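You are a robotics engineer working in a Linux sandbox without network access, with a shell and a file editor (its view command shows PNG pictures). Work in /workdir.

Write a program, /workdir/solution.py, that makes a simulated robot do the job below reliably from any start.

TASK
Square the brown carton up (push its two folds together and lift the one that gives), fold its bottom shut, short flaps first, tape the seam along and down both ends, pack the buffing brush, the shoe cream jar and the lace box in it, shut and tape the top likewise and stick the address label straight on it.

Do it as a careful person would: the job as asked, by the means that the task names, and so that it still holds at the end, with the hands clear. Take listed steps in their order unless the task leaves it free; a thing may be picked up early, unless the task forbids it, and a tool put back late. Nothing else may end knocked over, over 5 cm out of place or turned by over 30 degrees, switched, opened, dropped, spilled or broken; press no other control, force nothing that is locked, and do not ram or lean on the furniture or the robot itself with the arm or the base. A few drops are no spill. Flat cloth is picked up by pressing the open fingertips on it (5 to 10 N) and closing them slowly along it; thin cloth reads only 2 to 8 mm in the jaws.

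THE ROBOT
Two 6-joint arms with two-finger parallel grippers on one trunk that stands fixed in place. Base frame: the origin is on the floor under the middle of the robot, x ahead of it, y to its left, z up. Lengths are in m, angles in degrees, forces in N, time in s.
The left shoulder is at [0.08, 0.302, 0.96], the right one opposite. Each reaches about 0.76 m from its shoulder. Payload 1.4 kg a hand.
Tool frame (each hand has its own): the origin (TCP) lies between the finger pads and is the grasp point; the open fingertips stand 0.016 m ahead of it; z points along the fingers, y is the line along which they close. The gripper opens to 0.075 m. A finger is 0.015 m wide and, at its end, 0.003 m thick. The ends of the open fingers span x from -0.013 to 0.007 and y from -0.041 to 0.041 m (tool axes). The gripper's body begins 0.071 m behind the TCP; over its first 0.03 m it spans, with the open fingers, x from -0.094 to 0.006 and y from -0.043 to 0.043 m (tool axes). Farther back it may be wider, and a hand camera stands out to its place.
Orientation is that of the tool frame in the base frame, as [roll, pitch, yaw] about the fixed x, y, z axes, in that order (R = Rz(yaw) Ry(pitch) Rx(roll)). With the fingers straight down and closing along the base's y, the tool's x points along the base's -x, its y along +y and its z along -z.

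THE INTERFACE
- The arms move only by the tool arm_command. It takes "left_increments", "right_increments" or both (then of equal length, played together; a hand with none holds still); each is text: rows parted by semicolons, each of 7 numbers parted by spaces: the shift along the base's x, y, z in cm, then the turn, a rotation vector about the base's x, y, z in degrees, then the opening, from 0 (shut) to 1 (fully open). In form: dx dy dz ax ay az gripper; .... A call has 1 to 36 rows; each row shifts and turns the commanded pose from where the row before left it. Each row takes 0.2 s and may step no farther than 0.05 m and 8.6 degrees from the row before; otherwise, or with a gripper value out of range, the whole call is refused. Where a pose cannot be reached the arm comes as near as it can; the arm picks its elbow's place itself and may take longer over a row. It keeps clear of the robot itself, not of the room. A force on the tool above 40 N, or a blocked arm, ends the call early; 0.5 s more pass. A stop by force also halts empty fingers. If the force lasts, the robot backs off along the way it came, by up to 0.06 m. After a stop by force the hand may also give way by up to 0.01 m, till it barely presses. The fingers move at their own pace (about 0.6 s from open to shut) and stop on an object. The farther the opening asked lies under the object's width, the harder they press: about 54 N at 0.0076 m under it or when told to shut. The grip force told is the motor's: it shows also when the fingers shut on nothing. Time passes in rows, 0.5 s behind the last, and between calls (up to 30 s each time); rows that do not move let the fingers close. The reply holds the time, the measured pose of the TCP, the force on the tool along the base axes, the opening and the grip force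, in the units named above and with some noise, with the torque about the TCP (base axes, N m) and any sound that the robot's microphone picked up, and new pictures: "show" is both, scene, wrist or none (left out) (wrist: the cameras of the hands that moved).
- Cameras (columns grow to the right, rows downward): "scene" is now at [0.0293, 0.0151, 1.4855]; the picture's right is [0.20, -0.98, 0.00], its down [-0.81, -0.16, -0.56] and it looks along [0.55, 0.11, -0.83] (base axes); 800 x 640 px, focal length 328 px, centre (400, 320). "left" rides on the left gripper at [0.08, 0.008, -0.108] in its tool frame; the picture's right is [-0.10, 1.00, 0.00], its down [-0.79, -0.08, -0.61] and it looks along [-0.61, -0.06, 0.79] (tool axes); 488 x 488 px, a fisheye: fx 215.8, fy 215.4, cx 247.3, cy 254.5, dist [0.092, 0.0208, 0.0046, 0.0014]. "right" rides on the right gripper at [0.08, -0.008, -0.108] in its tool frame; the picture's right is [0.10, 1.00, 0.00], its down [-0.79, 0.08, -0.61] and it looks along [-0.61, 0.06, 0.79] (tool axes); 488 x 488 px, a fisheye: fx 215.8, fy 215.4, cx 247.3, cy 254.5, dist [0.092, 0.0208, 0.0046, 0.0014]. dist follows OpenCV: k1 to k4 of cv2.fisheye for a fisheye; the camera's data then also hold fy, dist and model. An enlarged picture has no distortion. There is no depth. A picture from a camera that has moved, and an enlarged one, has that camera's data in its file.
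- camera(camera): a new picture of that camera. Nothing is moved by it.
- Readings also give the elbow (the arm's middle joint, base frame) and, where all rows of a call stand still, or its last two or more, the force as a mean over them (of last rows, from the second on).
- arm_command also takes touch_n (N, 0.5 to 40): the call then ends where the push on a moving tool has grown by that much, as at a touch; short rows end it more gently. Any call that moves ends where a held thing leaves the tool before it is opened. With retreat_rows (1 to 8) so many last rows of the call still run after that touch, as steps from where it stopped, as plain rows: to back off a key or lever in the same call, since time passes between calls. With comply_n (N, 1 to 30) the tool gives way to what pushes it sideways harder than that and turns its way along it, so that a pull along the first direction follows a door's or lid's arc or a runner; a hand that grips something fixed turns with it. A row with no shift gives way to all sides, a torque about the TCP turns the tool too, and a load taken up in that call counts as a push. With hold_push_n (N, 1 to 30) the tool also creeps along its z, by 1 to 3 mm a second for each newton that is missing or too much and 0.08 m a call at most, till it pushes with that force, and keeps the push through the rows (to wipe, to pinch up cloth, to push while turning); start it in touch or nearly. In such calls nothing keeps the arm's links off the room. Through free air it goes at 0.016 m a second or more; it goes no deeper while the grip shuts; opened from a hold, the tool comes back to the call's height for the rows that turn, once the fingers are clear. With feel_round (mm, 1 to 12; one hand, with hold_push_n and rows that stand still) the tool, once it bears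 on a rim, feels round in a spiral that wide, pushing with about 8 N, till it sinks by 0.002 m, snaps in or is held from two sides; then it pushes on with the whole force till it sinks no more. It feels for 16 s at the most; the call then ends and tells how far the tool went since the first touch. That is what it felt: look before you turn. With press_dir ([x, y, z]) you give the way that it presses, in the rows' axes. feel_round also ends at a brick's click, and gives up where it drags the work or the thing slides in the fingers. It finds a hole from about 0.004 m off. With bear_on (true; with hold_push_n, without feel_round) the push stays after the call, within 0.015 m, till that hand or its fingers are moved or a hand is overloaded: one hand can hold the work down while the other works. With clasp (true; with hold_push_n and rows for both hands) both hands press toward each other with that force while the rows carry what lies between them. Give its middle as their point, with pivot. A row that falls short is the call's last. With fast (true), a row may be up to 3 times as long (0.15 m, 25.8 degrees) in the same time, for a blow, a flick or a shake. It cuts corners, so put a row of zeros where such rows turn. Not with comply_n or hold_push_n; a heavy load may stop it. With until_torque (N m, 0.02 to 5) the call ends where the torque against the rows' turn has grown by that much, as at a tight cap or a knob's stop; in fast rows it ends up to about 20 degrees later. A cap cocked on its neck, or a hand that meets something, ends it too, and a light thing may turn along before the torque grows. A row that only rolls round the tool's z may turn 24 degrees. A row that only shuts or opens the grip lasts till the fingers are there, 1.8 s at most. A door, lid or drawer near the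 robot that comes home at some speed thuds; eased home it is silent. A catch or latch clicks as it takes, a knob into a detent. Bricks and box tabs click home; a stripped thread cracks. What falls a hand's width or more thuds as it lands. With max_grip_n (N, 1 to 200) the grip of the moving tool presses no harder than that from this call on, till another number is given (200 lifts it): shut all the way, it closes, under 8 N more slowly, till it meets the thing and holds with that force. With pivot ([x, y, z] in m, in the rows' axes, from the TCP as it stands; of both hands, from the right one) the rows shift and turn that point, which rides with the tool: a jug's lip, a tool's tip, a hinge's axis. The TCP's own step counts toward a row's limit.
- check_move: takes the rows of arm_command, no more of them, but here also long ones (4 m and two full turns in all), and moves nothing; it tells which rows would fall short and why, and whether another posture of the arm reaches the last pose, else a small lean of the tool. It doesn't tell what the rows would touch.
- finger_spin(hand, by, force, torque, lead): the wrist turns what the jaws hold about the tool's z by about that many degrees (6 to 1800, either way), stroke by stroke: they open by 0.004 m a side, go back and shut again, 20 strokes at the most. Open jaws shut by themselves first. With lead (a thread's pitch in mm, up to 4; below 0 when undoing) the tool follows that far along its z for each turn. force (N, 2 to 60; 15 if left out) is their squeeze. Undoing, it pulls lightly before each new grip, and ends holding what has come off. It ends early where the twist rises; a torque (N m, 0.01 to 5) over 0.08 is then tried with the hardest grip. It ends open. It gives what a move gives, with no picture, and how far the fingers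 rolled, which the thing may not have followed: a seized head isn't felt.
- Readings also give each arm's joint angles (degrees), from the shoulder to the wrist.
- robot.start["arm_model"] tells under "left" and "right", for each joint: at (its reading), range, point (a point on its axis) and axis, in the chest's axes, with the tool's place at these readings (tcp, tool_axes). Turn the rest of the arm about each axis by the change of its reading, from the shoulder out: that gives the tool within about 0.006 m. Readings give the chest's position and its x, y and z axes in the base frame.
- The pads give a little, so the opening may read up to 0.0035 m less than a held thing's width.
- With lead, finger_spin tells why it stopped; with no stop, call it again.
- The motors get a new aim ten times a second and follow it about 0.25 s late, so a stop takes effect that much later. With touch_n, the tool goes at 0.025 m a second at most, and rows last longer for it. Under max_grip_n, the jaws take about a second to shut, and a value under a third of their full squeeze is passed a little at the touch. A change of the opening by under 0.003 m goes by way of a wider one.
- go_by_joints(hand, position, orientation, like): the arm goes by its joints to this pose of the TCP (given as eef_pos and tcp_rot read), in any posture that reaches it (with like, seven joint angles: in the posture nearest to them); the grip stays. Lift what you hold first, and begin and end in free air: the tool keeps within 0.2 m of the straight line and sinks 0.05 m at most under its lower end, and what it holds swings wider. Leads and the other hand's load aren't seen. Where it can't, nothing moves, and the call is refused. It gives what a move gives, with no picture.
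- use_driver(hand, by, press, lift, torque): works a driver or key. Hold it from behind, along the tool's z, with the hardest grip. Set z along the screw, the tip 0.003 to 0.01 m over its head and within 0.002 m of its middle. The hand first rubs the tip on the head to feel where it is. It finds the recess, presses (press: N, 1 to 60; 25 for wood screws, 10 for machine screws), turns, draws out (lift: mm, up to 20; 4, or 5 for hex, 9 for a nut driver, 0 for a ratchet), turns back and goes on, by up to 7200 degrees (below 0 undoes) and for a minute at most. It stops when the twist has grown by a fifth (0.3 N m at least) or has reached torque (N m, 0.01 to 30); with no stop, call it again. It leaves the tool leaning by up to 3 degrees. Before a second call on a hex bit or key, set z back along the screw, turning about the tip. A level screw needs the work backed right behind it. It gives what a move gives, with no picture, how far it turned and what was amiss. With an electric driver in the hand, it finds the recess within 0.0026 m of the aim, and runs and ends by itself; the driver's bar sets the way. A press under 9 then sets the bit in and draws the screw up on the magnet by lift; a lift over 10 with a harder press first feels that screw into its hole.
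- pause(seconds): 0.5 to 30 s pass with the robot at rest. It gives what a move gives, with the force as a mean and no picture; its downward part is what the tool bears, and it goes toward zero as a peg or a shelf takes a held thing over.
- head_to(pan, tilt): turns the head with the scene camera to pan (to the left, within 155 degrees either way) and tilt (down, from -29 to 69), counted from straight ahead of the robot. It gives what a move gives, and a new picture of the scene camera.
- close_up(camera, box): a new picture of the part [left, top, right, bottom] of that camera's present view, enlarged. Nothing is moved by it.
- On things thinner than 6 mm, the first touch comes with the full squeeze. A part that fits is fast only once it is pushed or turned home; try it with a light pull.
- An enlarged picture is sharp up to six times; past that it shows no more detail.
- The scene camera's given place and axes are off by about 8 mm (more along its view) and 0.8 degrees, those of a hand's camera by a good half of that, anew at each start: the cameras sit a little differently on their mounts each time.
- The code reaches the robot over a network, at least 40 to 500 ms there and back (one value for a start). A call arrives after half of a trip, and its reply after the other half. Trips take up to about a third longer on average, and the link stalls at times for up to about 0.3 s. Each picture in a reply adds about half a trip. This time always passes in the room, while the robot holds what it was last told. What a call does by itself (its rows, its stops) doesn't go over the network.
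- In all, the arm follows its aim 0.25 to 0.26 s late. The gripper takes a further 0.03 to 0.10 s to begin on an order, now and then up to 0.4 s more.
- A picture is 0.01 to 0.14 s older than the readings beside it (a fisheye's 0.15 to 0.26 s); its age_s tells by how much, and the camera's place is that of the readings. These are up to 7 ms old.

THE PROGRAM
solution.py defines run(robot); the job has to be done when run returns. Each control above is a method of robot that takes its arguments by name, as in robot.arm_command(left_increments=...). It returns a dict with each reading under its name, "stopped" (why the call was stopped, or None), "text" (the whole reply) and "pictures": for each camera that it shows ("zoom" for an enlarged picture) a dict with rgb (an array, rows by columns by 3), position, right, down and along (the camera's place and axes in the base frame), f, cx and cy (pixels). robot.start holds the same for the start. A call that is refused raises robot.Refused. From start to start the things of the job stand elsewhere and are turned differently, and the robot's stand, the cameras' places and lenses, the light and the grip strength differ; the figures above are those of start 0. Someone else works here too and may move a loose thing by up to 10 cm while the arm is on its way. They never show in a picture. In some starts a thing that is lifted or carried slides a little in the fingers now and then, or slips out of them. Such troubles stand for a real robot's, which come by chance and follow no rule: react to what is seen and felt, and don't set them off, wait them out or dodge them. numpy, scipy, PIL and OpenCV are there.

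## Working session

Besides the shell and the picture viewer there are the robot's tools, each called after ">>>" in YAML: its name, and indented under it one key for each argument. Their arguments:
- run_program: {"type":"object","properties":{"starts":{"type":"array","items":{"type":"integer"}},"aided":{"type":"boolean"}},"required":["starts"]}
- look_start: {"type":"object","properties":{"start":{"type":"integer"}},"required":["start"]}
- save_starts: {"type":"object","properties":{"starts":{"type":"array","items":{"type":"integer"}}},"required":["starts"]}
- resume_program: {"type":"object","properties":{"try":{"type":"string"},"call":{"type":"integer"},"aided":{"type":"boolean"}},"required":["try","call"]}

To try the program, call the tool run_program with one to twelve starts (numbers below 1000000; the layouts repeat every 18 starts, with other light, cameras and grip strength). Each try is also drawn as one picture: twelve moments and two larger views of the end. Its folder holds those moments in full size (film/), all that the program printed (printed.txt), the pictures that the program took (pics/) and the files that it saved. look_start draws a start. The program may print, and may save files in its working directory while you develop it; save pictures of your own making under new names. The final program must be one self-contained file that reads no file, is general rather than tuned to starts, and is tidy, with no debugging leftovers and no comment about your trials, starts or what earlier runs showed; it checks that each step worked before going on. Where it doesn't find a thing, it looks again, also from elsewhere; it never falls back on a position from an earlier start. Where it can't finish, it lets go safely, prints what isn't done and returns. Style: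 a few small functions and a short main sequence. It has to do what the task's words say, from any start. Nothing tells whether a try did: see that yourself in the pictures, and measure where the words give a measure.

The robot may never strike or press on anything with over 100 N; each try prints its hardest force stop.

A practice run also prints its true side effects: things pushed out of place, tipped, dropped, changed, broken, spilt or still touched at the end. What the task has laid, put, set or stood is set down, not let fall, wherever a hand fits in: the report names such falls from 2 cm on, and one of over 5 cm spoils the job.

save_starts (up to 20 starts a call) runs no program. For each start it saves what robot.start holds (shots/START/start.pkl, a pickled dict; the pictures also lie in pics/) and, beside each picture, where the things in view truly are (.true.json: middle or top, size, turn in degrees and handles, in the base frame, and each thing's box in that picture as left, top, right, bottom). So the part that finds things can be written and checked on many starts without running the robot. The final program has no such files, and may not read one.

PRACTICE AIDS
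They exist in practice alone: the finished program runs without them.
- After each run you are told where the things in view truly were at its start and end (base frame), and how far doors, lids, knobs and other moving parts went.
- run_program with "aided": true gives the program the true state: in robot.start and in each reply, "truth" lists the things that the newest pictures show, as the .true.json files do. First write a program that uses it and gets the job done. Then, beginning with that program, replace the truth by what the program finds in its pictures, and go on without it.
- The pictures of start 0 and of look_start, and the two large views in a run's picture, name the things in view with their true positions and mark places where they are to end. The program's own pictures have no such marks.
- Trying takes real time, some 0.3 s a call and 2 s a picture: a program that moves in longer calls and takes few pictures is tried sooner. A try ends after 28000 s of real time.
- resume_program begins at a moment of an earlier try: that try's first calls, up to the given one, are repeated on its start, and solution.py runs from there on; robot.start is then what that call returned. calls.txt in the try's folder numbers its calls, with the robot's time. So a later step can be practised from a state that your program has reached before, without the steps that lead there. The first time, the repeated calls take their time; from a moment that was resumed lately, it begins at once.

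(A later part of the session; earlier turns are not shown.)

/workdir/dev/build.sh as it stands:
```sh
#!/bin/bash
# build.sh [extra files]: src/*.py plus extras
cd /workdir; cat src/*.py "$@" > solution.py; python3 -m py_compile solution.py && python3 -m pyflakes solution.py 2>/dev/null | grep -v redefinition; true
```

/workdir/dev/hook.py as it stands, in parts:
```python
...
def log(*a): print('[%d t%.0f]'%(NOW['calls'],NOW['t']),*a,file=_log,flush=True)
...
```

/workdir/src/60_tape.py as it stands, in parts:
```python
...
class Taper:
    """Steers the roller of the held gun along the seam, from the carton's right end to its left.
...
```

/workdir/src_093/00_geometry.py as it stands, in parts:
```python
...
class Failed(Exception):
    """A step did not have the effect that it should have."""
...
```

```bash
cd /workdir; cat > dev/x_force.py <<'E'

MODE={}
_sg=Taper.see_gun; _lt=lay_tape
def _mode(job): return MODE.setdefault('m',int(abs(job.bot.robot.start['left_eef_pos'][0])*1e4)%3)
def _see_gun(t):
    r=_sg(t)
    if _mode(t.job)==1 and not MODE.get('done'): MODE['done']=1; log('FORCED regrip'); return False
    return r
Taper.see_gun=_see_gun
def lay_tape(job,taper):
    if _mode(job)==2 and not MODE.get('done') and job.turns==1+2*(int(abs(job.bot.robot.start['left_eef_pos'][1])*1e4)%2): MODE['done']=1; raise Failed('FORCED retry')
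    _lt(job,taper)
E
dev/build.sh dev/hook.py dev/x_force.py; rm -rf src_094; cp -r src src_094
```

```text
(no output)
```

>>> run_program:
  starts: [18,19,24,25,28,31,20,21,23,29,32,35]
  aided: true

```text
start 18: the program ran to its end; ended at 1229 s after 710 calls; force stops 0; side effects: none; picture: runs/094_start18/film.png
truly, at the start (base frame, m): brown carton middle [0.473, 0.092, 0.742], turned -110.0 degrees; buffing brush middle [0.44, 0.364, 0.757], turned -118.0 degrees; brown carton inside top [0.431, 0.107, 0.818], turned -110.0 degrees; shoe cream jar middle [0.56, -0.323, 0.76], turned 17.0 degrees; lace box middle [0.391, 0.545, 0.752], turned 121.0 degrees; address label middle [0.589, 0.418, 0.815], turned -76.0 degrees; brown carton back bottom flap middle [0.339, -0.019, 0.751], turned to 0.0 degrees (shut 90.0, open 0.0); brown carton right bottom flap middle [0.331, -0.053, 0.744], turned to -0.0 degrees (shut 90.0, open 0.0); brown carton back wall middle [0.422, -0.049, 0.751], turned to 178.0 degrees (shut 90.0, open 0.0); brown carton front bottom flap middle [0.39, 0.122, 0.742], turned to 0.0 degrees (shut 90.0, open 0.0); brown carton back top flap middle [0.506, -0.079, 0.751], turned to 0.0 degrees (shut 90.0, open 0.0); brown carton left bottom flap middle [0.405, 0.154, 0.748], turned to 0.0 degrees (shut 90.0, open 0.0); brown carton left wall middle [0.485, 0.125, 0.748], turned to 2.0 degrees (shut 90.0, open 0.0); red tape gun middle [0.54, -0.18, 0.769], turned 12.0 degrees; brown carton left top flap middle [0.565, 0.096, 0.748], turned to 0.0 degrees (shut 90.0, open 0.0)
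truly, at the end (base frame, m): brown carton middle [0.476, 0.058, 0.792], turned -91.0 degrees; lace box middle [0.388, 0.0, 0.759], turned 92.0 degrees; address label middle [0.359, 0.064, 0.845], turned 180.0 degrees; brown carton left top flap middle [0.402, 0.13, 0.838], turned to 91.6 degrees (shut 90.0, open 0.0); brown carton left wall middle [0.4, 0.168, 0.792], turned to 87.5 degrees (shut 90.0, open 0.0); brown carton back top flap middle [0.361, 0.054, 0.843], turned to 90.2 degrees (shut 90.0, open 0.0); brown carton back wall middle [0.322, 0.054, 0.792], turned to 92.5 degrees (shut 90.0, open 0.0); brown carton front top flap middle [0.438, 0.059, 0.843], turned to 90.3 degrees (shut 90.0, open 0.0); brown carton right wall middle [0.398, -0.056, 0.792], turned to 87.5 degrees (shut 90.0, open 0.0); brown carton right top flap middle [0.397, -0.017, 0.838], turned to 91.4 degrees (shut 90.0, open 0.0); red tape gun middle [0.544, -0.183, 0.769], turned 10.0 degrees; label feeder middle [0.615, 0.424, 0.777], turned -76.0 degrees
truly, parts that move: brown carton back bottom flap turns from 90 (shut) to 0 (open) degrees: 0 at the start, -1.5 to 90.3 on the way, 90.1 at the end; brown carton right bottom flap turns from 90 (shut) to 0 (open) degrees: -0 at the start, -0 to 148.5 on the way, 89.7 at the end; brown carton back wall turns from 90 (shut) to 0 (open) degrees: 178 at the start, 45 to 178 on the way, 92.5 at the end; brown carton front bottom flap turns from 90 (shut) to 0 (open) degrees: 0 at the start, -0.8 to 90.4 on the way, 90 at the end; brown carton back top flap turns from 90 (shut) to 0 (open) degrees: 0 at the start, -1.6 to 90.5 on the way, 90.2 at the end; brown carton left bottom flap turns from 90 (shut) to 0 (open) degrees: 0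 at the start, 0 to 146.5 on the way, 89.7 at the end; brown carton left wall turns from 90 (shut) to 0 (open) degrees: 2 at the start, 2 to 135 on the way, 87.5 at the end; brown carton left top flap turns from 90 (shut) to 0 (open) degrees: 0 at the start, -1.5 to 151.4 on the way, 91.6 at the end
DONE

start 19: the program ran to its end; ended at 1243 s after 698 calls; force stops 0; side effects: none; picture: runs/094_start19/film.png
truly, at the start (base frame, m): brown carton middle [0.401, -0.001, 0.742], turned -66.0 degrees; buffing brush middle [0.368, 0.178, 0.757], turned 0.0 degrees; brown carton inside top [0.36, -0.019, 0.818], turned -66.0 degrees; shoe cream jar middle [0.507, -0.47, 0.76], turned 24.0 degrees; lace box middle [0.339, 0.3, 0.752], turned -146.0 degrees; address label middle [0.502, 0.29, 0.815], turned -75.0 degrees; brown carton front bottom flap middle [0.32, -0.038, 0.742], turned to 0.0 degrees (shut 90.0, open 0.0); brown carton left bottom flap middle [0.309, -0.004, 0.748], turned to 0.0 degrees (shut 90.0, open 0.0); brown carton back bottom flap middle [0.382, -0.174, 0.751], turned to 0.0 degrees (shut 90.0, open 0.0); brown carton left wall middle [0.387, 0.031, 0.748], turned to 2.0 degrees (shut 90.0, open 0.0); brown carton back wall middle [0.463, -0.138, 0.751], turned to 178.0 degrees (shut 90.0, open 0.0); brown carton front top flap middle [0.482, 0.035, 0.742], turned to 0.0 degrees (shut 90.0, open 0.0); brown carton left top flap middle [0.464, 0.066, 0.748], turned to 0.0 degrees (shut 90.0, open 0.0); brown carton back top flap middle [0.544, -0.101, 0.751], turned to 0.0 degrees (shut 90.0, open 0.0); red tape gun middle [0.445, -0.332, 0.769], turned -1.0 degrees; label feeder middle [0.527, 0.297, 0.777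], turned -75.0 degrees
truly, at the end (base frame, m): brown carton middle [0.445, -0.05, 0.792], turned -93.0 degrees; lace box middle [0.355, -0.108, 0.759], turned 87.0 degrees; address label middle [0.329, -0.04, 0.845], turned 177.0 degrees; brown carton right wall middle [0.362, -0.158, 0.792], turned to 89.5 degrees (shut 90.0, open 0.0); brown carton right top flap middle [0.364, -0.12, 0.839], turned to 89.9 degrees (shut 90.0, open 0.0); red tape gun middle [0.448, -0.336, 0.769], turned -2.0 degrees; label feeder middle [0.527, 0.297, 0.777], turned -75.0 degrees; brown carton back top flap middle [0.33, -0.045, 0.843], turned to 90.2 degrees (shut 90.0, open 0.0); brown carton left wall middle [0.374, 0.065, 0.792], turned to 89.5 degrees (shut 90.0, open 0.0); brown carton front top flap middle [0.407, -0.048, 0.843], turned to 90.2 degrees (shut 90.0, open 0.0); brown carton left top flap middle [0.373, 0.027, 0.839], turned to 90.6 degrees (shut 90.0, open 0.0); brown carton back wall middle [0.292, -0.043, 0.792], turned to 90.5 degrees (shut 90.0, open 0.0); brown carton back bottom flap middle [0.33, -0.045, 0.742], turned to 90.0 degrees (shut 90.0, open 0.0); brown carton front bottom flap middle [0.407, -0.048, 0.742], turned to 90.0 degrees (shut 90.0, open 0.0)
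truly, parts that move: brown carton front bottom flap turns from 90 (shut) to 0 (open) degrees: 0 at the start, -0.4 to 90.4 on the way, 90 at the end; brown carton left bottom flap turns from 90 (shut) to 0 (open) degrees: 0 at the start, 0 to 145 on the way, 89.7 at the end; brown carton back bottom flap turns from 90 (shut) to 0 (open) degrees: 0 at the start, -1.5 to 90.3 on the way, 90 at the end; brown carton left wall turns from 90 (shut) to 0 (open) degrees: 2 at the start, 2 to 135 on the way, 89.5 at the end; brown carton back wall turns from 90 (shut) to 0 (open) degrees: 178 at the start, 45 to 178 on the way, 90.5 at the end; brown carton front top flap turns from 90 (shut) to 0 (open) degrees: 0 at the start, -0.2 to 90.5 on the way, 90.2 at the end; brown carton left top flap turns from 90 (shut) to 0 (open) degrees: 0 at the start, 0 to 149.5 on the way, 90.6 at the end; brown carton back top flap turns from 90 (shut) to 0 (open) degrees: 0 at the start, -1 to 90.5 on the way, 90.2 at the end
DONE

start 24: the program ran to its end; ended at 1763 s after 889 calls; force stops 0; side effects: none; picture: runs/094_start24/film.png
truly, at the start (base frame, m): brown carton middle [0.446, 0.013, 0.742], turned -13.0 degrees; buffing brush middle [0.428, 0.23, 0.757], turned 34.0 degrees; brown carton inside top [0.436, -0.03, 0.818], turned -13.0 degrees; shoe cream jar middle [0.502, -0.237, 0.76], turned -142.0 degrees; lace box middle [0.539, 0.358, 0.752], turned -15.0 degrees; address label middle [0.658, 0.222, 0.815], turned -76.0 degrees; brown carton left bottom flap middle [0.393, -0.062, 0.748], turned to 0.0 degrees (shut 90.0, open 0.0); brown carton front bottom flap middle [0.426, -0.074, 0.742], turned to 0.0 degrees (shut 90.0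, open 0.0); brown carton left wall middle [0.411, 0.021, 0.748], turned to 2.0 degrees (shut 90.0, open 0.0); brown carton left top flap middle [0.43, 0.104, 0.748], turned to 0.0 degrees (shut 90.0, open 0.0); brown carton front top flap middle [0.465, 0.1, 0.742], turned to 0.0 degrees (shut 90.0, open 0.0); brown carton back bottom flap middle [0.572, -0.107, 0.751], turned to 0.0 degrees (shut 90.0, open 0.0); brown carton back wall middle [0.592, -0.02, 0.751], turned to 178.0 degrees (shut 90.0, open 0.0); brown carton back top flap middle [0.612, 0.066, 0.751], turned to 0.0 degrees (shut 90.0, open 0.0); label feeder middle [0.683, 0.229, 0.777], turned -76.0 degrees; red tape gun middle [0.548, -0.385, 0.769], turned 12.0 degrees
truly, at the end (base frame, m): brown carton middle [0.476, -0.046, 0.792], turned -91.0 degrees; lace box middle [0.386, -0.101, 0.759], turned -90.0 degrees; address label middle [0.363, -0.047, 0.846], turned -180.0 degrees; brown carton right wall middle [0.398, -0.157, 0.792], turned to 89.5 degrees (shut 90.0, open 0.0); brown carton right top flap middle [0.398, -0.119, 0.839], turned to 90.4 degrees (shut 90.0, open 0.0); brown carton back top flap middle [0.361, -0.046, 0.843], turned to 90.3 degrees (shut 90.0, open 0.0); brown carton left wall middle [0.4, 0.066, 0.792], turned to 89.5 degrees (shut 90.0, open 0.0); brown carton back wall middle [0.322, -0.045, 0.792], turned to 90.5 degrees (shut 90.0, open 0.0); brown carton front top flap middle [0.438, -0.045, 0.843], turned to 90.3 degrees (shut 90.0, open 0.0); brown carton left top flap middle [0.4, 0.028, 0.838], turned to 91.7 degrees (shut 90.0, open 0.0); red tape gun middle [0.551, -0.391, 0.769], turned 10.0 degrees; brown carton left bottom flap middle [0.4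, 0.028, 0.745], turned to 89.7 degrees (shut 90.0, open 0.0); brown carton front bottom flap middle [0.438, -0.045, 0.742], turned to 90.0 degrees (shut 90.0, open 0.0); label feeder middle [0.683, 0.229, 0.777], turned -76.0 degrees
truly, parts that move: brown carton left bottom flap turns from 90 (shut) to 0 (open) degrees: 0 at the start, 0 to 148.9 on the way, 89.7 at the end; brown carton front bottom flap turns from 90 (shut) to 0 (open) degrees: 0 at the start, -1.2 to 90.4 on the way, 90 at the end; brown carton left wall turns from 90 (shut) to 0 (open) degrees: 2 at the start, 2 to 135 on the way, 89.5 at the end; brown carton left top flap turns from 90 (shut) to 0 (open) degrees: 0 at the start, -0.9 to 151.1 on the way, 91.7 at the end; brown carton front top flap turns from 90 (shut) to 0 (open) degrees: 0 at the start, -0.5 to 90.7 on the way, 90.3 at the end; brown carton back bottom flap turns from 90 (shut) to 0 (open) degrees: 0 at the start, -1.5 to 90.3 on the way, 90 at the end; brown carton back wall turns from 90 (shut) to 0 (open) degrees: 178 at the start, 45 to 178 on the way, 90.5 at the end; brown carton back top flap turns from 90 (shut) to 0 (open) degrees: 0 at the start, -1 to 90.8 on the way, 90.3 at the end
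Trouble: FORCED retry.
Trouble: stopped in row 10 (right hand): the held thing left the tool; the commanded pose is now the measured one.
Trouble: the tape gun does not lie right in the fingers.
DONE

start 25: the program ran to its end; ended at 1320 s after 774 calls; force stops 0; side effects: none; picture: runs/094_start25/film.png
truly, at the start (base frame, m): buffing brush middle [0.284, 0.287, 0.757], turned -11.0 degrees; brown carton inside top [0.365, 0.104, 0.818], turned -88.0 degrees; shoe cream jar middle [0.468, -0.39, 0.76], turned 88.0 degrees; lace box middle [0.284, 0.387, 0.752], turned -175.0 degrees; address label middle [0.428, 0.343, 0.815], turned -91.0 degrees; brown carton back bottom flap middle [0.326, -0.048, 0.751], turned to 0.0 degrees (shut 90.0, open 0.0); brown carton front bottom flap middle [0.321, 0.102, 0.742], turned to 0.0 degrees (shut 90.0, open 0.0); brown carton back wall middle [0.415, -0.045, 0.751], turned to 178.0 degrees (shut 90.0, open 0.0); brown carton left bottom flap middle [0.323, 0.137, 0.748], turned to 0.0 degrees (shut 90.0, open 0.0); label feeder middle [0.454, 0.342, 0.777], turned -91.0 degrees; brown carton left wall middle [0.408, 0.14, 0.748], turned to 2.0 degrees (shut 90.0, open 0.0); brown carton back top flap middle [0.503, -0.042, 0.751], turned to 0.0 degrees (shut 90.0, open 0.0); brown carton left top flap middle [0.493, 0.143, 0.748], turned to 0.0 degrees (shut 90.0, open 0.0); brown carton front top flap middle [0.498, 0.108, 0.742], turned to 0.0 degrees (shut 90.0, open 0.0); red tape gun middle [0.441, -0.264, 0.769], turned 1.0 degrees; leaflet middle [0.714, 0.127, 0.873], turned -89.0 degrees
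truly, at the end (base frame, m): brown carton middle [0.44, -0.029, 0.792], turned -93.0 degrees; lace box middle [0.349, -0.087, 0.759], turned 86.0 degrees; address label middle [0.322, -0.022, 0.845], turned 177.0 degrees; label feeder middle [0.453, 0.342, 0.777], turned -91.0 degrees; brown carton right wall middle [0.358, -0.137, 0.792], turned to 89.6 degrees (shut 90.0, open 0.0); brown carton right top flap middle [0.359, -0.099, 0.839], turned to 90.2 degrees (shut 90.0, open 0.0); red tape gun middle [0.441, -0.266, 0.769], turned 1.0 degrees; brown carton left wall middle [0.368, 0.086, 0.792], turned to 89.6 degrees (shut 90.0, open 0.0); brown carton left top flap middle [0.367, 0.048, 0.839], turned to 90.5 degrees (shut 90.0, open 0.0); brown carton back top flap middle [0.324, -0.024, 0.843], turned to 90.3 degrees (shut 90.0, open 0.0); brown carton front top flap middle [0.402, -0.027, 0.843], turned to 90.3 degrees (shut 90.0, open 0.0); brown carton back wall middle [0.286, -0.022, 0.792], turned to 90.4 degrees (shut 90.0, open 0.0)
truly, parts that move: brown carton back bottom flap turns from 90 (shut) to 0 (open) degrees: 0 at the start, -1.5 to 90.5 on the way, 90.2 at the end; brown carton front bottom flap turns from 90 (shut) to 0 (open) degrees: 0 at the start, -1.5 to 90.6 on the way, 90 at the end; brown carton back wall turns from 90 (shut) to 0 (open) degrees: 178 at the start, 45 to 178 on the way, 90.4 at the end; brown carton left bottom flap turns from 90 (shut) to 0 (open) degrees: 0 at the start, 0 to 141.6 on the way, 89.7 at the end; brown carton left wall turns from 90 (shut) to 0 (open) degrees: 2 at the start, 2 to 135 on the way, 89.6 at the end; brown carton back top flap turns from 90 (shut) to 0 (open) degrees: 0 at the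 start, -1.3 to 90.8 on the way, 90.3 at the end; brown carton left top flap turns from 90 (shut) to 0 (open) degrees: 0 at the start, -0.7 to 148.5 on the way, 90.5 at the end; brown carton front top flap turns from 90 (shut) to 0 (open) degrees: 0 at the start, -1.1 to 90.7 on the way, 90.3 at the end
Trouble: FORCED retry.
Trouble: the tape gun is not where it was put.
DONE

start 28: the program ran to its end; ended at 696 s after 444 calls; force stops 0; side effects: none; picture: runs/094_start28/film.png
truly, at the start (base frame, m): brown carton middle [0.387, 0.01, 0.742], turned -90.0 degrees; buffing brush middle [0.268, 0.209, 0.757], turned -34.0 degrees; brown carton inside top [0.342, 0.01, 0.818], turned -90.0 degrees; shoe cream jar middle [0.354, -0.534, 0.76], turned 30.0 degrees; lace box middle [0.381, 0.361, 0.752], turned -94.0 degrees; address label middle [0.482, 0.235, 0.815], turned -90.0 degrees; brown carton back bottom flap middle [0.298, -0.14, 0.751], turned to 0.0 degrees (shut 90.0, open 0.0); brown carton front bottom flap middle [0.298, 0.01, 0.742], turned to 0.0 degrees (shut 90.0, open 0.0); brown carton left bottom flap middle [0.302, 0.045, 0.748], turned to 0.0 degrees (shut 90.0, open 0.0); label feeder middle [0.508, 0.235, 0.777], turned -90.0 degrees; brown carton back wall middle [0.387, -0.14, 0.751], turned to 178.0 degrees (shut 90.0, open 0.0); brown carton left wall middle [0.387, 0.045, 0.748], turned to 2.0 degrees (shut 90.0, open 0.0); brown carton left top flap middle [0.472, 0.045, 0.748], turned to 0.0 degrees (shut 90.0, open 0.0); brown carton back top flap middle [0.476, -0.14, 0.751], turned to 0.0 degrees (shut 90.0, open 0.0); brown carton front top flap middle [0.476, 0.01, 0.742], turned to 0.0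 degrees (shut 90.0, open 0.0); red tape gun middle [0.411, -0.351, 0.769], turned 10.0 degrees
truly, at the end (base frame, m): brown carton middle [0.429, -0.197, 0.866], turned -39.0 degrees; buffing brush middle [0.258, 0.38, 0.757], turned -94.0 degrees; brown carton inside top [0.477, -0.137, 0.911], turned -39.0 degrees; shoe cream jar middle [0.354, -0.534, 0.76], turned 30.0 degrees; lace box middle [0.381, 0.361, 0.752], turned -94.0 degrees; address label middle [0.482, 0.235, 0.815], turned -90.0 degrees; brown carton front bottom flap middle [0.453, -0.167, 0.917], turned to 90.2 degrees (shut 90.0, open 0.0); brown carton front top flap middle [0.43, -0.196, 0.778], turned to 0.8 degrees (shut 90.0, open 0.0); brown carton left bottom flap middle [0.421, -0.094, 0.913], turned to 90.0 degrees (shut 90.0, open 0.0); brown carton right bottom flap middle [0.538, -0.183, 0.913], turned to 90.8 degrees (shut 90.0, open 0.0); label feeder middle [0.508, 0.235, 0.777], turned -90.0 degrees; brown carton left wall middle [0.392, -0.069, 0.866], turned to 87.5 degrees (shut 90.0, open 0.0); brown carton back bottom flap middle [0.506, -0.11, 0.917], turned to 90.3 degrees (shut 90.0, open 0.0); brown carton right wall middle [0.567, -0.208, 0.866], turned to 87.5 degrees (shut 90.0, open 0.0); red tape gun middle [0.502, -0.481, 0.769], turned -105.0 degrees; brown carton left top flap middle [0.393, -0.069, 0.782], turned to 1.0 degrees (shut 90.0, open 0.0)
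truly, parts that move: brown carton back bottom flap turns from 90 (shut) to 0 (open) degrees: 0 at the start, -1.5 to 90.3 on the way, 90.3 at the end; brown carton front bottom flap turns from 90 (shut) to 0 (open) degrees: 0 at the start, -1.5 to 90.4 on the way, 90.2 at the end; brown carton left bottom flap turns from 90 (shut) to 0 (open) degrees: 0 at the start, 0 to 146.4 on the way, 90 at the end; brown carton back wall turns from 90 (shut) to 0 (open) degrees: 178 at the start, 45 to 178 on the way, 92.5 at the end; brown carton left wall turns from 90 (shut) to 0 (open) degrees: 2 at the start, 2 to 135 on the way, 87.5 at the end; brown carton left top flap turns from 90 (shut) to 0 (open) degrees: 0 at the start, 0 to 1.3 on the way, 1 at the end; brown carton back top flap turns from 90 (shut) to 0 (open) degrees: 0 at the start, -6.5 to 1.8 on the way, 0.3 at the end; brown carton front top flap turns from 90 (shut) to 0 (open) degrees: 0 at the start, -0.3 to 2.1 on the way, 0.8 at the end
Trouble: FORCED retry.
Trouble: the right arm cannot reach so far.
Trouble: the right arm cannot reach so far.
Trouble: the right arm cannot reach so far.
Trouble: the right arm cannot reach so far.
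GAVE UP 13 turn it straight

start 31: the program ran to its end; ended at 1371 s after 738 calls; force stops 0; side effects: none; picture: runs/094_start31/film.png
truly, at the start (base frame, m): buffing brush middle [0.346, 0.162, 0.757], turned 52.0 degrees; brown carton inside top [0.35, -0.024, 0.818], turned -93.0 degrees; shoe cream jar middle [0.3, -0.527, 0.76], turned -60.0 degrees; lace box middle [0.329, 0.315, 0.752], turned 134.0 degrees; address label middle [0.496, 0.193, 0.815], turned -94.0 degrees; brown carton back bottom flap middle [0.298, -0.172, 0.751], turned to 0.0 degrees (shut 90.0, open 0.0); brown carton back wall middle [0.387, -0.176, 0.751], turned to 178.0 degrees (shut 90.0, open 0.0); brown carton front bottom flap middle [0.306, -0.022, 0.742], turned to 0.0 degrees (shut 90.0, open 0.0); brown carton left bottom flap middle [0.311, 0.013, 0.748], turned to 0.0 degrees (shut 90.0, open 0.0); brown carton back top flap middle [0.475, -0.181, 0.751], turned to 0.0 degrees (shut 90.0, open 0.0); brown carton left wall middle [0.396, 0.009, 0.748], turned to 2.0 degrees (shut 90.0, open 0.0); brown carton front top flap middle [0.483, -0.031, 0.742], turned to 0.0 degrees (shut 90.0, open 0.0); brown carton left top flap middle [0.481, 0.004, 0.748], turned to 0.0 degrees (shut 90.0, open 0.0); red tape gun middle [0.443, -0.365, 0.769], turned 15.0 degrees; label feeder middle [0.522, 0.191, 0.777], turned -94.0 degrees; leaflet middle [0.729, -0.075, 0.873], turned -91.0 degrees
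truly, at the end (base frame, m): brown carton middle [0.451, -0.055, 0.792], turned -94.0 degrees; lace box middle [0.36, -0.107, 0.759], turned -93.0 degrees; address label middle [0.334, -0.045, 0.845], turned 177.0 degrees; brown carton right wall middle [0.367, -0.162, 0.792], turned to 89.5 degrees (shut 90.0, open 0.0); brown carton right top flap middle [0.369, -0.124, 0.839], turned to 90.0 degrees (shut 90.0, open 0.0); red tape gun middle [0.446, -0.368, 0.769], turned 15.0 degrees; brown carton back top flap middle [0.335, -0.049, 0.843], turned to 90.2 degrees (shut 90.0, open 0.0); brown carton front top flap middle [0.413, -0.053, 0.843], turned to 90.3 degrees (shut 90.0, open 0.0); label feeder middle [0.522, 0.191, 0.777], turned -94.0 degrees; brown carton left wall middle [0.381, 0.061, 0.792], turned to 89.5 degrees (shut 90.0, open 0.0); brown carton back wall middle [0.297, -0.046, 0.792], turned to 90.5 degrees (shut 90.0, open 0.0); brown carton left top flap middle [0.379, 0.023, 0.838], turned to 92.2 degrees (shut 90.0, open 0.0)
truly, parts that move: brown carton back bottom flap turns from 90 (shut) to 0 (open) degrees: 0 at the start, -1.5 to 90.3 on the way, 90.1 at the end; brown carton back wall turns from 90 (shut) to 0 (open) degrees: 178 at the start, 45 to 178 on the way, 90.5 at the end; brown carton front bottom flap turns from 90 (shut) to 0 (open) degrees: 0 at the start, -0.8 to 90.4 on the way, 90 at the end; brown carton left bottom flap turns from 90 (shut) to 0 (open) degrees: 0 at the start, 0 to 144.2 on the way, 89.7 at the end; brown carton back top flap turns from 90 (shut) to 0 (open) degrees: 0 at the start, -7.6 to 90.6 on the way, 90.2 at the end; brown carton left wall turns from 90 (shut) to 0 (open) degrees: 2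 at the start, 2 to 135 on the way, 89.5 at the end; brown carton front top flap turns from 90 (shut) to 0 (open) degrees: 0 at the start, -0.8 to 90.6 on the way, 90.3 at the end; brown carton left top flap turns from 90 (shut) to 0 (open) degrees: 0 at the start, -1.5 to 152.1 on the way, 92.2 at the end
Trouble: FORCED retry.
DONE

start 20: the program ran to its end; ended at 1280 s after 663 calls; force stops 0; side effects: none; picture: runs/094_start20/film.png
truly, at the start (base frame, m): buffing brush middle [0.327, 0.315, 0.757], turned -153.0 degrees; brown carton inside top [0.392, 0.11, 0.818], turned -90.0 degrees; shoe cream jar middle [0.339, -0.413, 0.76], turned -11.0 degrees; lace box middle [0.327, 0.425, 0.752], turned -134.0 degrees; address label middle [0.532, 0.335, 0.815], turned -90.0 degrees; brown carton back bottom flap middle [0.348, -0.04, 0.751], turned to 0.0 degrees (shut 90.0, open 0.0); brown carton left bottom flap middle [0.352, 0.145, 0.748], turned to 0.0 degrees (shut 90.0, open 0.0); brown carton front bottom flap middle [0.348, 0.11, 0.742], turned to 0.0 degrees (shut 90.0, open 0.0); brown carton back wall middle [0.437, -0.04, 0.751], turned to 178.0 degrees (shut 90.0, open 0.0); brown carton left wall middle [0.437, 0.145, 0.748], turned to 2.0 degrees (shut 90.0, open 0.0); brown carton back top flap middle [0.526, -0.04, 0.751], turned to 0.0 degrees (shut 90.0, open 0.0); label feeder middle [0.558, 0.335, 0.777], turned -90.0 degrees; brown carton left top flap middle [0.522, 0.145, 0.748], turned to 0.0 degrees (shut 90.0, open 0.0); brown carton front top flap middle [0.526, 0.11, 0.742], turned to 0.0 degrees (shut 90.0, open 0.0); red tape gun middle [0.461, -0.251, 0.769], turned 10.0 degrees
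truly, at the end (base frame, m): brown carton middle [0.443, -0.017, 0.792], turned -92.0 degrees; lace box middle [0.351, -0.076, 0.759], turned 89.0 degrees; address label middle [0.327, -0.011, 0.845], turned 178.0 degrees; brown carton right wall middle [0.362, -0.127, 0.792], turned to 89.6 degrees (shut 90.0, open 0.0); red tape gun middle [0.457, -0.254, 0.769], turned 8.0 degrees; brown carton right top flap middle [0.363, -0.089, 0.839], turned to 89.9 degrees (shut 90.0, open 0.0); brown carton left wall middle [0.369, 0.097, 0.792], turned to 89.6 degrees (shut 90.0, open 0.0); brown carton left top flap middle [0.368, 0.059, 0.839], turned to 90.1 degrees (shut 90.0, open 0.0); label feeder middle [0.558, 0.335, 0.777], turned -90.0 degrees; brown carton back top flap middle [0.327, -0.014, 0.843], turned to 90.1 degrees (shut 90.0, open 0.0); brown carton front top flap middle [0.404, -0.016, 0.843], turned to 90.2 degrees (shut 90.0, open 0.0); brown carton back wall middle [0.289, -0.013, 0.792], turned to 90.4 degrees (shut 90.0, open 0.0)
truly, parts that move: brown carton back bottom flap turns from 90 (shut) to 0 (open) degrees: 0 at the start, -1.5 to 90.3 on the way, 90.1 at the end; brown carton left bottom flap turns from 90 (shut) to 0 (open) degrees: 0 at the start, 0 to 143.2 on the way, 89.7 at the end; brown carton front bottom flap turns from 90 (shut) to 0 (open) degrees: 0 at the start, -1.5 to 90.4 on the way, 90 at the end; brown carton back wall turns from 90 (shut) to 0 (open) degrees: 178 at the start, 45 to 178 on the way, 90.4 at the end; brown carton left wall turns from 90 (shut) to 0 (open) degrees: 2 at the start, 2 to 135 on the way, 89.6 at the end; brown carton back top flap turns from 90 (shut) to 0 (open) degrees: 0 at the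 start, -1 to 90.5 on the way, 90.1 at the end; brown carton left top flap turns from 90 (shut) to 0 (open) degrees: 0 at the start, -0.9 to 148.7 on the way, 90.1 at the end; brown carton front top flap turns from 90 (shut) to 0 (open) degrees: 0 at the start, -0.1 to 90.3 on the way, 90.2 at the end
DONE

start 21: the program ran to its end; ended at 1300 s after 745 calls; force stops 0; side effects: none; picture: runs/094_start21/film.png
truly, at the start (base frame, m): buffing brush middle [0.427, 0.299, 0.757], turned -14.0 degrees; brown carton inside top [0.431, 0.074, 0.818], turned -109.0 degrees; shoe cream jar middle [0.549, -0.392, 0.76], turned -154.0 degrees; lace box middle [0.481, 0.459, 0.752], turned 92.0 degrees; address label middle [0.567, 0.34, 0.815], turned -97.0 degrees; brown carton back bottom flap middle [0.341, -0.054, 0.751], turned to 0.0 degrees (shut 90.0, open 0.0); brown carton right bottom flap middle [0.334, -0.088, 0.744], turned to -0.0 degrees (shut 90.0, open 0.0); brown carton back wall middle [0.425, -0.082, 0.751], turned to 178.0 degrees (shut 90.0, open 0.0); brown carton front bottom flap middle [0.389, 0.088, 0.742], turned to 0.0 degrees (shut 90.0, open 0.0); brown carton back top flap middle [0.51, -0.111, 0.751], turned to 0.0 degrees (shut 90.0, open 0.0); brown carton left bottom flap middle [0.404, 0.12, 0.748], turned to 0.0 degrees (shut 90.0, open 0.0); brown carton left wall middle [0.484, 0.093, 0.748], turned to 2.0 degrees (shut 90.0, open 0.0); brown carton front top flap middle [0.557, 0.032, 0.742], turned to 0.0 degrees (shut 90.0, open 0.0); red tape gun middle [0.545, -0.228, 0.769], turned 6.0 degrees; brown carton left top flap middle [0.565, 0.066, 0.748], turned to 0.0 degrees (shut 90.0, open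 0.0)
truly, at the end (base frame, m): brown carton middle [0.477, 0.004, 0.792], turned -92.0 degrees; lace box middle [0.382, -0.057, 0.759], turned -90.0 degrees; address label middle [0.357, 0.013, 0.846], turned 178.0 degrees; brown carton right wall middle [0.396, -0.106, 0.792], turned to 89.7 degrees (shut 90.0, open 0.0); brown carton right top flap middle [0.397, -0.068, 0.839], turned to 90.0 degrees (shut 90.0, open 0.0); brown carton left wall middle [0.404, 0.118, 0.792], turned to 89.7 degrees (shut 90.0, open 0.0); brown carton left top flap middle [0.403, 0.079, 0.839], turned to 90.4 degrees (shut 90.0, open 0.0); red tape gun middle [0.544, -0.233, 0.769], turned 5.0 degrees; brown carton back top flap middle [0.361, 0.007, 0.843], turned to 90.2 degrees (shut 90.0, open 0.0); label feeder middle [0.593, 0.337, 0.777], turned -97.0 degrees; brown carton back wall middle [0.323, 0.008, 0.792], turned to 90.3 degrees (shut 90.0, open 0.0); brown carton front top flap middle [0.439, 0.005, 0.843], turned to 90.3 degrees (shut 90.0, open 0.0)
truly, parts that move: brown carton back bottom flap turns from 90 (shut) to 0 (open) degrees: 0 at the start, -1.5 to 90.5 on the way, 90 at the end; brown carton right bottom flap turns from 90 (shut) to 0 (open) degrees: -0 at the start, -0 to 148.2 on the way, 89.7 at the end; brown carton back wall turns from 90 (shut) to 0 (open) degrees: 178 at the start, 45 to 178 on the way, 90.3 at the end; brown carton front bottom flap turns from 90 (shut) to 0 (open) degrees: 0 at the start, -0.8 to 90.6 on the way, 90 at the end; brown carton back top flap turns from 90 (shut) to 0 (open) degrees: 0 at the start, -1.8 to 90.6 on the way, 90.2 at the end; brown carton left bottom flap turns from 90 (shut) to 0 (open) degrees: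 0 at the start, 0 to 140.5 on the way, 89.7 at the end; brown carton left wall turns from 90 (shut) to 0 (open) degrees: 2 at the start, 2 to 135 on the way, 89.7 at the end; brown carton front top flap turns from 90 (shut) to 0 (open) degrees: 0 at the start, -0.6 to 90.6 on the way, 90.3 at the end
Trouble: the carton has not turned.
Trouble: FORCED retry.
DONE

start 23: the program ran to its end; ended at 444 s after 344 calls; force stops 0; side effects: none; picture: runs/094_start23/film.png
truly, at the start (base frame, m): brown carton middle [0.505, 0.037, 0.742], turned -103.0 degrees; buffing brush middle [0.428, 0.237, 0.757], turned -156.0 degrees; brown carton inside top [0.462, 0.047, 0.818], turned -103.0 degrees; shoe cream jar middle [0.427, -0.47, 0.76], turned -97.0 degrees; lace box middle [0.468, 0.376, 0.752], turned 17.0 degrees; address label middle [0.579, 0.255, 0.815], turned -95.0 degrees; brown carton back bottom flap middle [0.384, -0.088, 0.751], turned to 0.0 degrees (shut 90.0, open 0.0); brown carton right bottom flap middle [0.38, -0.123, 0.744], turned to -0.0 degrees (shut 90.0, open 0.0); brown carton back wall middle [0.47, -0.109, 0.751], turned to 178.0 degrees (shut 90.0, open 0.0); brown carton front bottom flap middle [0.419, 0.057, 0.742], turned to 0.0 degrees (shut 90.0, open 0.0); brown carton left bottom flap middle [0.431, 0.091, 0.748], turned to 0.0 degrees (shut 90.0, open 0.0); brown carton back top flap middle [0.557, -0.13, 0.751], turned to 0.0 degrees (shut 90.0, open 0.0); brown carton left wall middle [0.513, 0.071, 0.748], turned to 2.0 degrees (shut 90.0, open 0.0); brown carton front top flap middle [0.592, 0.016, 0.742], turned to 0.0 degrees (shut 90.0, open 0.0); brown carton left top flap middle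 [0.596, 0.051, 0.748], turned to 0.0 degrees (shut 90.0, open 0.0); red tape gun middle [0.609, -0.294, 0.769], turned 2.0 degrees
truly, at the end (base frame, m): brown carton middle [0.525, 0.023, 0.742], turned -103.0 degrees; buffing brush middle [0.484, 0.306, 0.757], turned -156.0 degrees; brown carton inside top [0.481, 0.032, 0.819], turned -103.0 degrees; shoe cream jar middle [0.399, -0.387, 0.761], turned -99.0 degrees; lace box middle [0.468, 0.376, 0.752], turned 17.0 degrees; address label middle [0.579, 0.255, 0.815], turned -95.0 degrees; brown carton right bottom flap middle [0.401, -0.139, 0.744], turned to 0.1 degrees (shut 90.0, open 0.0); red tape gun middle [0.491, -0.48, 0.769], turned -105.0 degrees; brown carton back bottom flap middle [0.405, -0.104, 0.751], turned to 0.0 degrees (shut 90.0, open 0.0); brown carton back wall middle [0.492, -0.124, 0.751], turned to 178.0 degrees (shut 90.0, open 0.0); brown carton left bottom flap middle [0.449, 0.076, 0.748], turned to 0.4 degrees (shut 90.0, open 0.0); label feeder middle [0.605, 0.253, 0.777], turned -95.0 degrees; brown carton front bottom flap middle [0.438, 0.042, 0.742], turned to -0.0 degrees (shut 90.0, open 0.0); brown carton back top flap middle [0.579, -0.143, 0.751], turned to 0.0 degrees (shut 90.0, open 0.0); brown carton left wall middle [0.532, 0.057, 0.748], turned to 2.0 degrees (shut 90.0, open 0.0)
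truly, parts that move: brown carton back bottom flap turns from 90 (shut) to 0 (open) degrees: 0 at the start, 0 to 0 on the way, 0 at the end; brown carton right bottom flap turns from 90 (shut) to 0 (open) degrees: -0 at the start, -0 to 0.1 on the way, 0.1 at the end; brown carton back wall turns from 90 (shut) to 0 (open) degrees: 178 at the start, 178 to 178 on the way, 178 at the end; brown carton front bottom flap turns from 90 (shut) to 0 (open) degrees: 0 at the start, 0 to 0.1 on the way, -0 at the end; brown carton left bottom flap turns from 90 (shut) to 0 (open) degrees: 0 at the start, 0 to 0.4 on the way, 0.4 at the end; brown carton back top flap turns from 90 (shut) to 0 (open) degrees: 0 at the start, 0 to 0 on the way, 0 at the end; brown carton left wall turns from 90 (shut) to 0 (open) degrees: 2 at the start, 2 to 2 on the way, 2 at the end; brown carton front top flap turns from 90 (shut) to 0 (open) degrees: 0 at the start, 0 to 0.2 on the way, 0.2 at the end
Trouble: the buffing brush is not between the fingers.
Trouble: the buffing brush is not between the fingers.
Trouble: the buffing brush is out of reach.
Trouble: the buffing brush is not between the fingers.
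Trouble: the buffing brush is not between the fingers.
Trouble: the hand cannot reach down to the buffing brush.
Trouble: the hand cannot reach down to the buffing brush.
Trouble: the buffing brush cannot be picked up.
Trouble: the hand cannot reach down to the buffing brush.
Trouble: the hand cannot reach down to the buffing brush.
Trouble: the buffing brush is not between the fingers.
Trouble: the buffing brush is not between the fingers.
Trouble: the buffing brush cannot be picked up.
Trouble: the buffing brush is out of reach.
GAVE UP 3 make room on the left

start 29: the program ran to its end; ended at 1374 s after 827 calls; force stops 0; side effects: none; picture: runs/094_start29/film.png
truly, at the start (base frame, m): brown carton middle [0.387, 0.01, 0.742], turned -90.0 degrees; buffing brush middle [0.362, 0.168, 0.757], turned -159.0 degrees; brown carton inside top [0.342, 0.01, 0.818], turned -90.0 degrees; shoe cream jar middle [0.352, -0.515, 0.76], turned 86.0 degrees; lace box middle [0.29, 0.372, 0.752], turned 67.0 degrees; address label middle [0.482, 0.235, 0.815], turned -90.0 degrees; brown carton back bottom flap middle [0.298, -0.14, 0.751], turned to 0.0 degrees (shut 90.0, open 0.0); brown carton back wall middle [0.387, -0.14, 0.751], turned to 178.0 degrees (shut 90.0, open 0.0); brown carton left wall middle [0.387, 0.045, 0.748], turned to 2.0 degrees (shut 90.0, open 0.0); label feeder middle [0.508, 0.235, 0.777], turned -90.0 degrees; brown carton left bottom flap middle [0.302, 0.045, 0.748], turned to 0.0 degrees (shut 90.0, open 0.0); brown carton left top flap middle [0.472, 0.045, 0.748], turned to 0.0 degrees (shut 90.0, open 0.0); brown carton front bottom flap middle [0.298, 0.01, 0.742], turned to 0.0 degrees (shut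 90.0, open 0.0); brown carton back top flap middle [0.476, -0.14, 0.751], turned to 0.0 degrees (shut 90.0, open 0.0); brown carton front top flap middle [0.476, 0.01, 0.742], turned to 0.0 degrees (shut 90.0, open 0.0); red tape gun middle [0.411, -0.351, 0.769], turned 10.0 degrees
truly, at the end (base frame, m): brown carton middle [0.441, -0.049, 0.792], turned -95.0 degrees; lace box middle [0.349, -0.104, 0.759], turned -96.0 degrees; address label middle [0.327, -0.04, 0.845], turned 174.0 degrees; red tape gun middle [0.415, -0.355, 0.769], turned 9.0 degrees; brown carton right wall middle [0.354, -0.154, 0.792], turned to 89.6 degrees (shut 90.0, open 0.0); brown carton right top flap middle [0.358, -0.116, 0.839], turned to 90.0 degrees (shut 90.0, open 0.0); label feeder middle [0.508, 0.235, 0.777], turned -90.0 degrees; brown carton back top flap middle [0.326, -0.039, 0.843], turned to 90.2 degrees (shut 90.0, open 0.0); brown carton front top flap middle [0.403, -0.046, 0.843], turned to 90.3 degrees (shut 90.0, open 0.0); brown carton left wall middle [0.375, 0.069, 0.792], turned to 89.6 degrees (shut 90.0, open 0.0); brown carton left top flap middle [0.372, 0.031, 0.839], turned to 90.8 degrees (shut 90.0, open 0.0); brown carton back wall middle [0.288, -0.035, 0.792], turned to 90.4 degrees (shut 90.0, open 0.0)
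truly, parts that move: brown carton back bottom flap turns from 90 (shut) to 0 (open) degrees: 0 at the start, -1.5 to 90.4 on the way, 90.1 at the end; brown carton back wall turns from 90 (shut) to 0 (open) degrees: 178 at the start, 45 to 178 on the way, 90.4 at the end; brown carton left wall turns from 90 (shut) to 0 (open) degrees: 2 at the start, 2 to 135 on the way, 89.6 at the end; brown carton left bottom flap turns from 90 (shut) to 0 (open) degrees: 0 at the start, 0 to 143.5 on the way, 89.7 at the end; brown carton left top flap turns from 90 (shut) to 0 (open) degrees: 0 at the start, 0 to 149.8 on the way, 90.8 at the end; brown carton front bottom flap turns from 90 (shut) to 0 (open) degrees: 0 at the start, -0.4 to 90.4 on the way, 90 at the end; brown carton back top flap turns from 90 (shut) to 0 (open) degrees: 0 at the start, -6.6 to 90.6 on the way, 90.2 at the end; brown carton front top flap turns from 90 (shut) to 0 (open) degrees: 0 at the start, -5.3 to 90.5 on the way, 90.3 at the end
Trouble: the right arm cannot reach so far.
DONE

start 32: the program ran to its end; ended at 1317 s after 789 calls; force stops 1, the hardest at 40 N; side effects: none; picture: runs/094_start32/film.png
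truly, at the start (base frame, m): brown carton middle [0.416, -0.019, 0.742], turned -85.0 degrees; buffing brush middle [0.392, 0.167, 0.757], turned -3.0 degrees; brown carton inside top [0.372, -0.023, 0.818], turned -85.0 degrees; shoe cream jar middle [0.402, -0.534, 0.76], turned -166.0 degrees; lace box middle [0.396, 0.291, 0.752], turned 132.0 degrees; address label middle [0.518, 0.237, 0.815], turned -98.0 degrees; brown carton back bottom flap middle [0.341, -0.176, 0.751], turned to 0.0 degrees (shut 90.0, open 0.0); brown carton back wall middle [0.429, -0.168, 0.751], turned to 178.0 degrees (shut 90.0, open 0.0); brown carton front bottom flap middle [0.328, -0.027, 0.742], turned to 0.0 degrees (shut 90.0, open 0.0); brown carton left bottom flap middle [0.329, 0.009, 0.748], turned to 0.0 degrees (shut 90.0, open 0.0); brown carton left wall middle [0.413, 0.016, 0.748], turned to 2.0 degrees (shut 90.0, open 0.0); brown carton back top flap middle [0.518, -0.161, 0.751], turned to 0.0 degrees (shut 90.0, open 0.0); brown carton front top flap middle [0.505, -0.011, 0.742], turned to 0.0 degrees (shut 90.0, open 0.0); brown carton left top flap middle [0.498, 0.023, 0.748], turned to 0.0 degrees (shut 90.0, open 0.0); label feeder middle [0.543, 0.233, 0.777], turned -98.0 degrees; red tape gun middle [0.556, -0.381, 0.769], turned 8.0 degrees
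truly, at the end (base frame, m): brown carton middle [0.471, -0.051, 0.792], turned -94.0 degrees; lace box middle [0.376, -0.11, 0.759], turned 89.0 degrees; address label middle [0.352, -0.041, 0.845], turned 176.0 degrees; brown carton right wall middle [0.387, -0.161, 0.792], turned to 87.4 degrees (shut 90.0, open 0.0); brown carton right top flap middle [0.388, -0.123, 0.838], turned to 92.4 degrees (shut 90.0, open 0.0); label feeder middle [0.543, 0.233, 0.777], turned -98.0 degrees; brown carton back top flap middle [0.355, -0.051, 0.843], turned to 90.1 degrees (shut 90.0, open 0.0); brown carton left wall middle [0.401, 0.062, 0.792], turned to 87.4 degrees (shut 90.0, open 0.0); brown carton left top flap middle [0.4, 0.024, 0.838], turned to 91.7 degrees (shut 90.0, open 0.0); brown carton back wall middle [0.317, -0.048, 0.792], turned to 92.6 degrees (shut 90.0, open 0.0); brown carton front top flap middle [0.433, -0.049, 0.843], turned to 90.3 degrees (shut 90.0, open 0.0); red tape gun middle [0.557, -0.386, 0.769], turned 6.0 degrees
truly, parts that move: brown carton back bottom flap turns from 90 (shut) to 0 (open) degrees: 0 at the start, -1.5 to 90.4 on the way, 90.1 at the end; brown carton back wall turns from 90 (shut) to 0 (open) degrees: 178 at the start, 45 to 178 on the way, 92.6 at the end; brown carton front bottom flap turns from 90 (shut) to 0 (open) degrees: 0 at the start, -1.5 to 90.4 on the way, 90 at the end; brown carton left bottom flap turns from 90 (shut) to 0 (open) degrees: 0 at the start, 0 to 145.5 on the way, 89.7 at the end; brown carton left wall turns from 90 (shut) to 0 (open) degrees: 2 at the start, 2 to 135 on the way, 87.4 at the end; brown carton back top flap turns from 90 (shut) to 0 (open) degrees: 0 at the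 start, -0.5 to 90.4 on the way, 90.1 at the end; brown carton front top flap turns from 90 (shut) to 0 (open) degrees: 0 at the start, -0.5 to 90.4 on the way, 90.3 at the end; brown carton left top flap turns from 90 (shut) to 0 (open) degrees: 0 at the start, -0.9 to 151.5 on the way, 91.7 at the end
Trouble: stopped in row 1 (left hand): the force on the tool passed its limit at 40 N (the readings are from after the stop); the commanded pose is now the measured one.
Trouble: FORCED retry.
DONE

start 35: the program ran to its end; ended at 1506 s after 769 calls; force stops 0; side effects: none; picture: runs/094_start35/film.png
truly, at the start (base frame, m): brown carton middle [0.386, 0.05, 0.742], turned -85.0 degrees; buffing brush middle [0.378, 0.246, 0.757], turned -26.0 degrees; brown carton inside top [0.342, 0.046, 0.818], turned -85.0 degrees; shoe cream jar middle [0.493, -0.418, 0.76], turned -149.0 degrees; lace box middle [0.432, 0.375, 0.752], turned 83.0 degrees; address label middle [0.54, 0.295, 0.815], turned -59.0 degrees; brown carton back bottom flap middle [0.312, -0.108, 0.751], turned to 0.0 degrees (shut 90.0, open 0.0); brown carton front bottom flap middle [0.298, 0.042, 0.742], turned to 0.0 degrees (shut 90.0, open 0.0); brown carton left bottom flap middle [0.298, 0.077, 0.748], turned to 0.0 degrees (shut 90.0, open 0.0); brown carton back wall middle [0.4, -0.099, 0.751], turned to 178.0 degrees (shut 90.0, open 0.0); brown carton left wall middle [0.383, 0.085, 0.748], turned to 2.0 degrees (shut 90.0, open 0.0); brown carton back top flap middle [0.489, -0.091, 0.751], turned to 0.0 degrees (shut 90.0, open 0.0); brown carton front top flap middle [0.475, 0.059, 0.742], turned to 0.0 degrees (shut 90.0, open 0.0); brown carton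 left top flap middle [0.467, 0.093, 0.748], turned to 0.0 degrees (shut 90.0, open 0.0); red tape gun middle [0.428, -0.276, 0.769], turned 9.0 degrees
truly, at the end (base frame, m): brown carton middle [0.442, -0.048, 0.792], turned -95.0 degrees; lace box middle [0.346, -0.103, 0.759], turned -93.0 degrees; address label middle [0.325, -0.036, 0.846], turned 172.0 degrees; red tape gun middle [0.425, -0.279, 0.769], turned 8.0 degrees; brown carton right wall middle [0.356, -0.154, 0.792], turned to 89.6 degrees (shut 90.0, open 0.0); brown carton right top flap middle [0.359, -0.116, 0.839], turned to 90.0 degrees (shut 90.0, open 0.0); brown carton back top flap middle [0.327, -0.04, 0.843], turned to 90.0 degrees (shut 90.0, open 0.0); brown carton front top flap middle [0.404, -0.045, 0.843], turned to 90.3 degrees (shut 90.0, open 0.0); brown carton left wall middle [0.374, 0.069, 0.792], turned to 89.6 degrees (shut 90.0, open 0.0); label feeder middle [0.562, 0.309, 0.777], turned -59.0 degrees; brown carton left top flap middle [0.371, 0.031, 0.839], turned to 90.0 degrees (shut 90.0, open 0.0); brown carton back wall middle [0.289, -0.036, 0.792], turned to 90.4 degrees (shut 90.0, open 0.0)
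truly, parts that move: brown carton back bottom flap turns from 90 (shut) to 0 (open) degrees: 0 at the start, -1.5 to 90.4 on the way, 90 at the end; brown carton front bottom flap turns from 90 (shut) to 0 (open) degrees: 0 at the start, -1.5 to 90.4 on the way, 90 at the end; brown carton left bottom flap turns from 90 (shut) to 0 (open) degrees: 0 at the start, 0 to 142 on the way, 89.7 at the end; brown carton back wall turns from 90 (shut) to 0 (open) degrees: 178 at the start, 45 to 178 on the way, 90.4 at the end; brown carton left wall turns from 90 (shut) to 0 (open) degrees: 2 at the start, 2 to 135 on the way, 89.6 at the end; brown carton back top flap turns from 90 (shut) to 0 (open) degrees: 0 at the start, -1.5 to 90.6 on the way, 90 at the end; brown carton front top flap turns from 90 (shut) to 0 (open) degrees: 0 at the start, -0.2 to 90.6 on the way, 90.3 at the end; brown carton left top flap turns from 90 (shut) to 0 (open) degrees: 0 at the start, -0.4 to 148.2 on the way, 90 at the end
Trouble: stopped in row 5 (right hand): the held thing left the tool; the commanded pose is now the measured one.
Trouble: FORCED retry.
DONE
```

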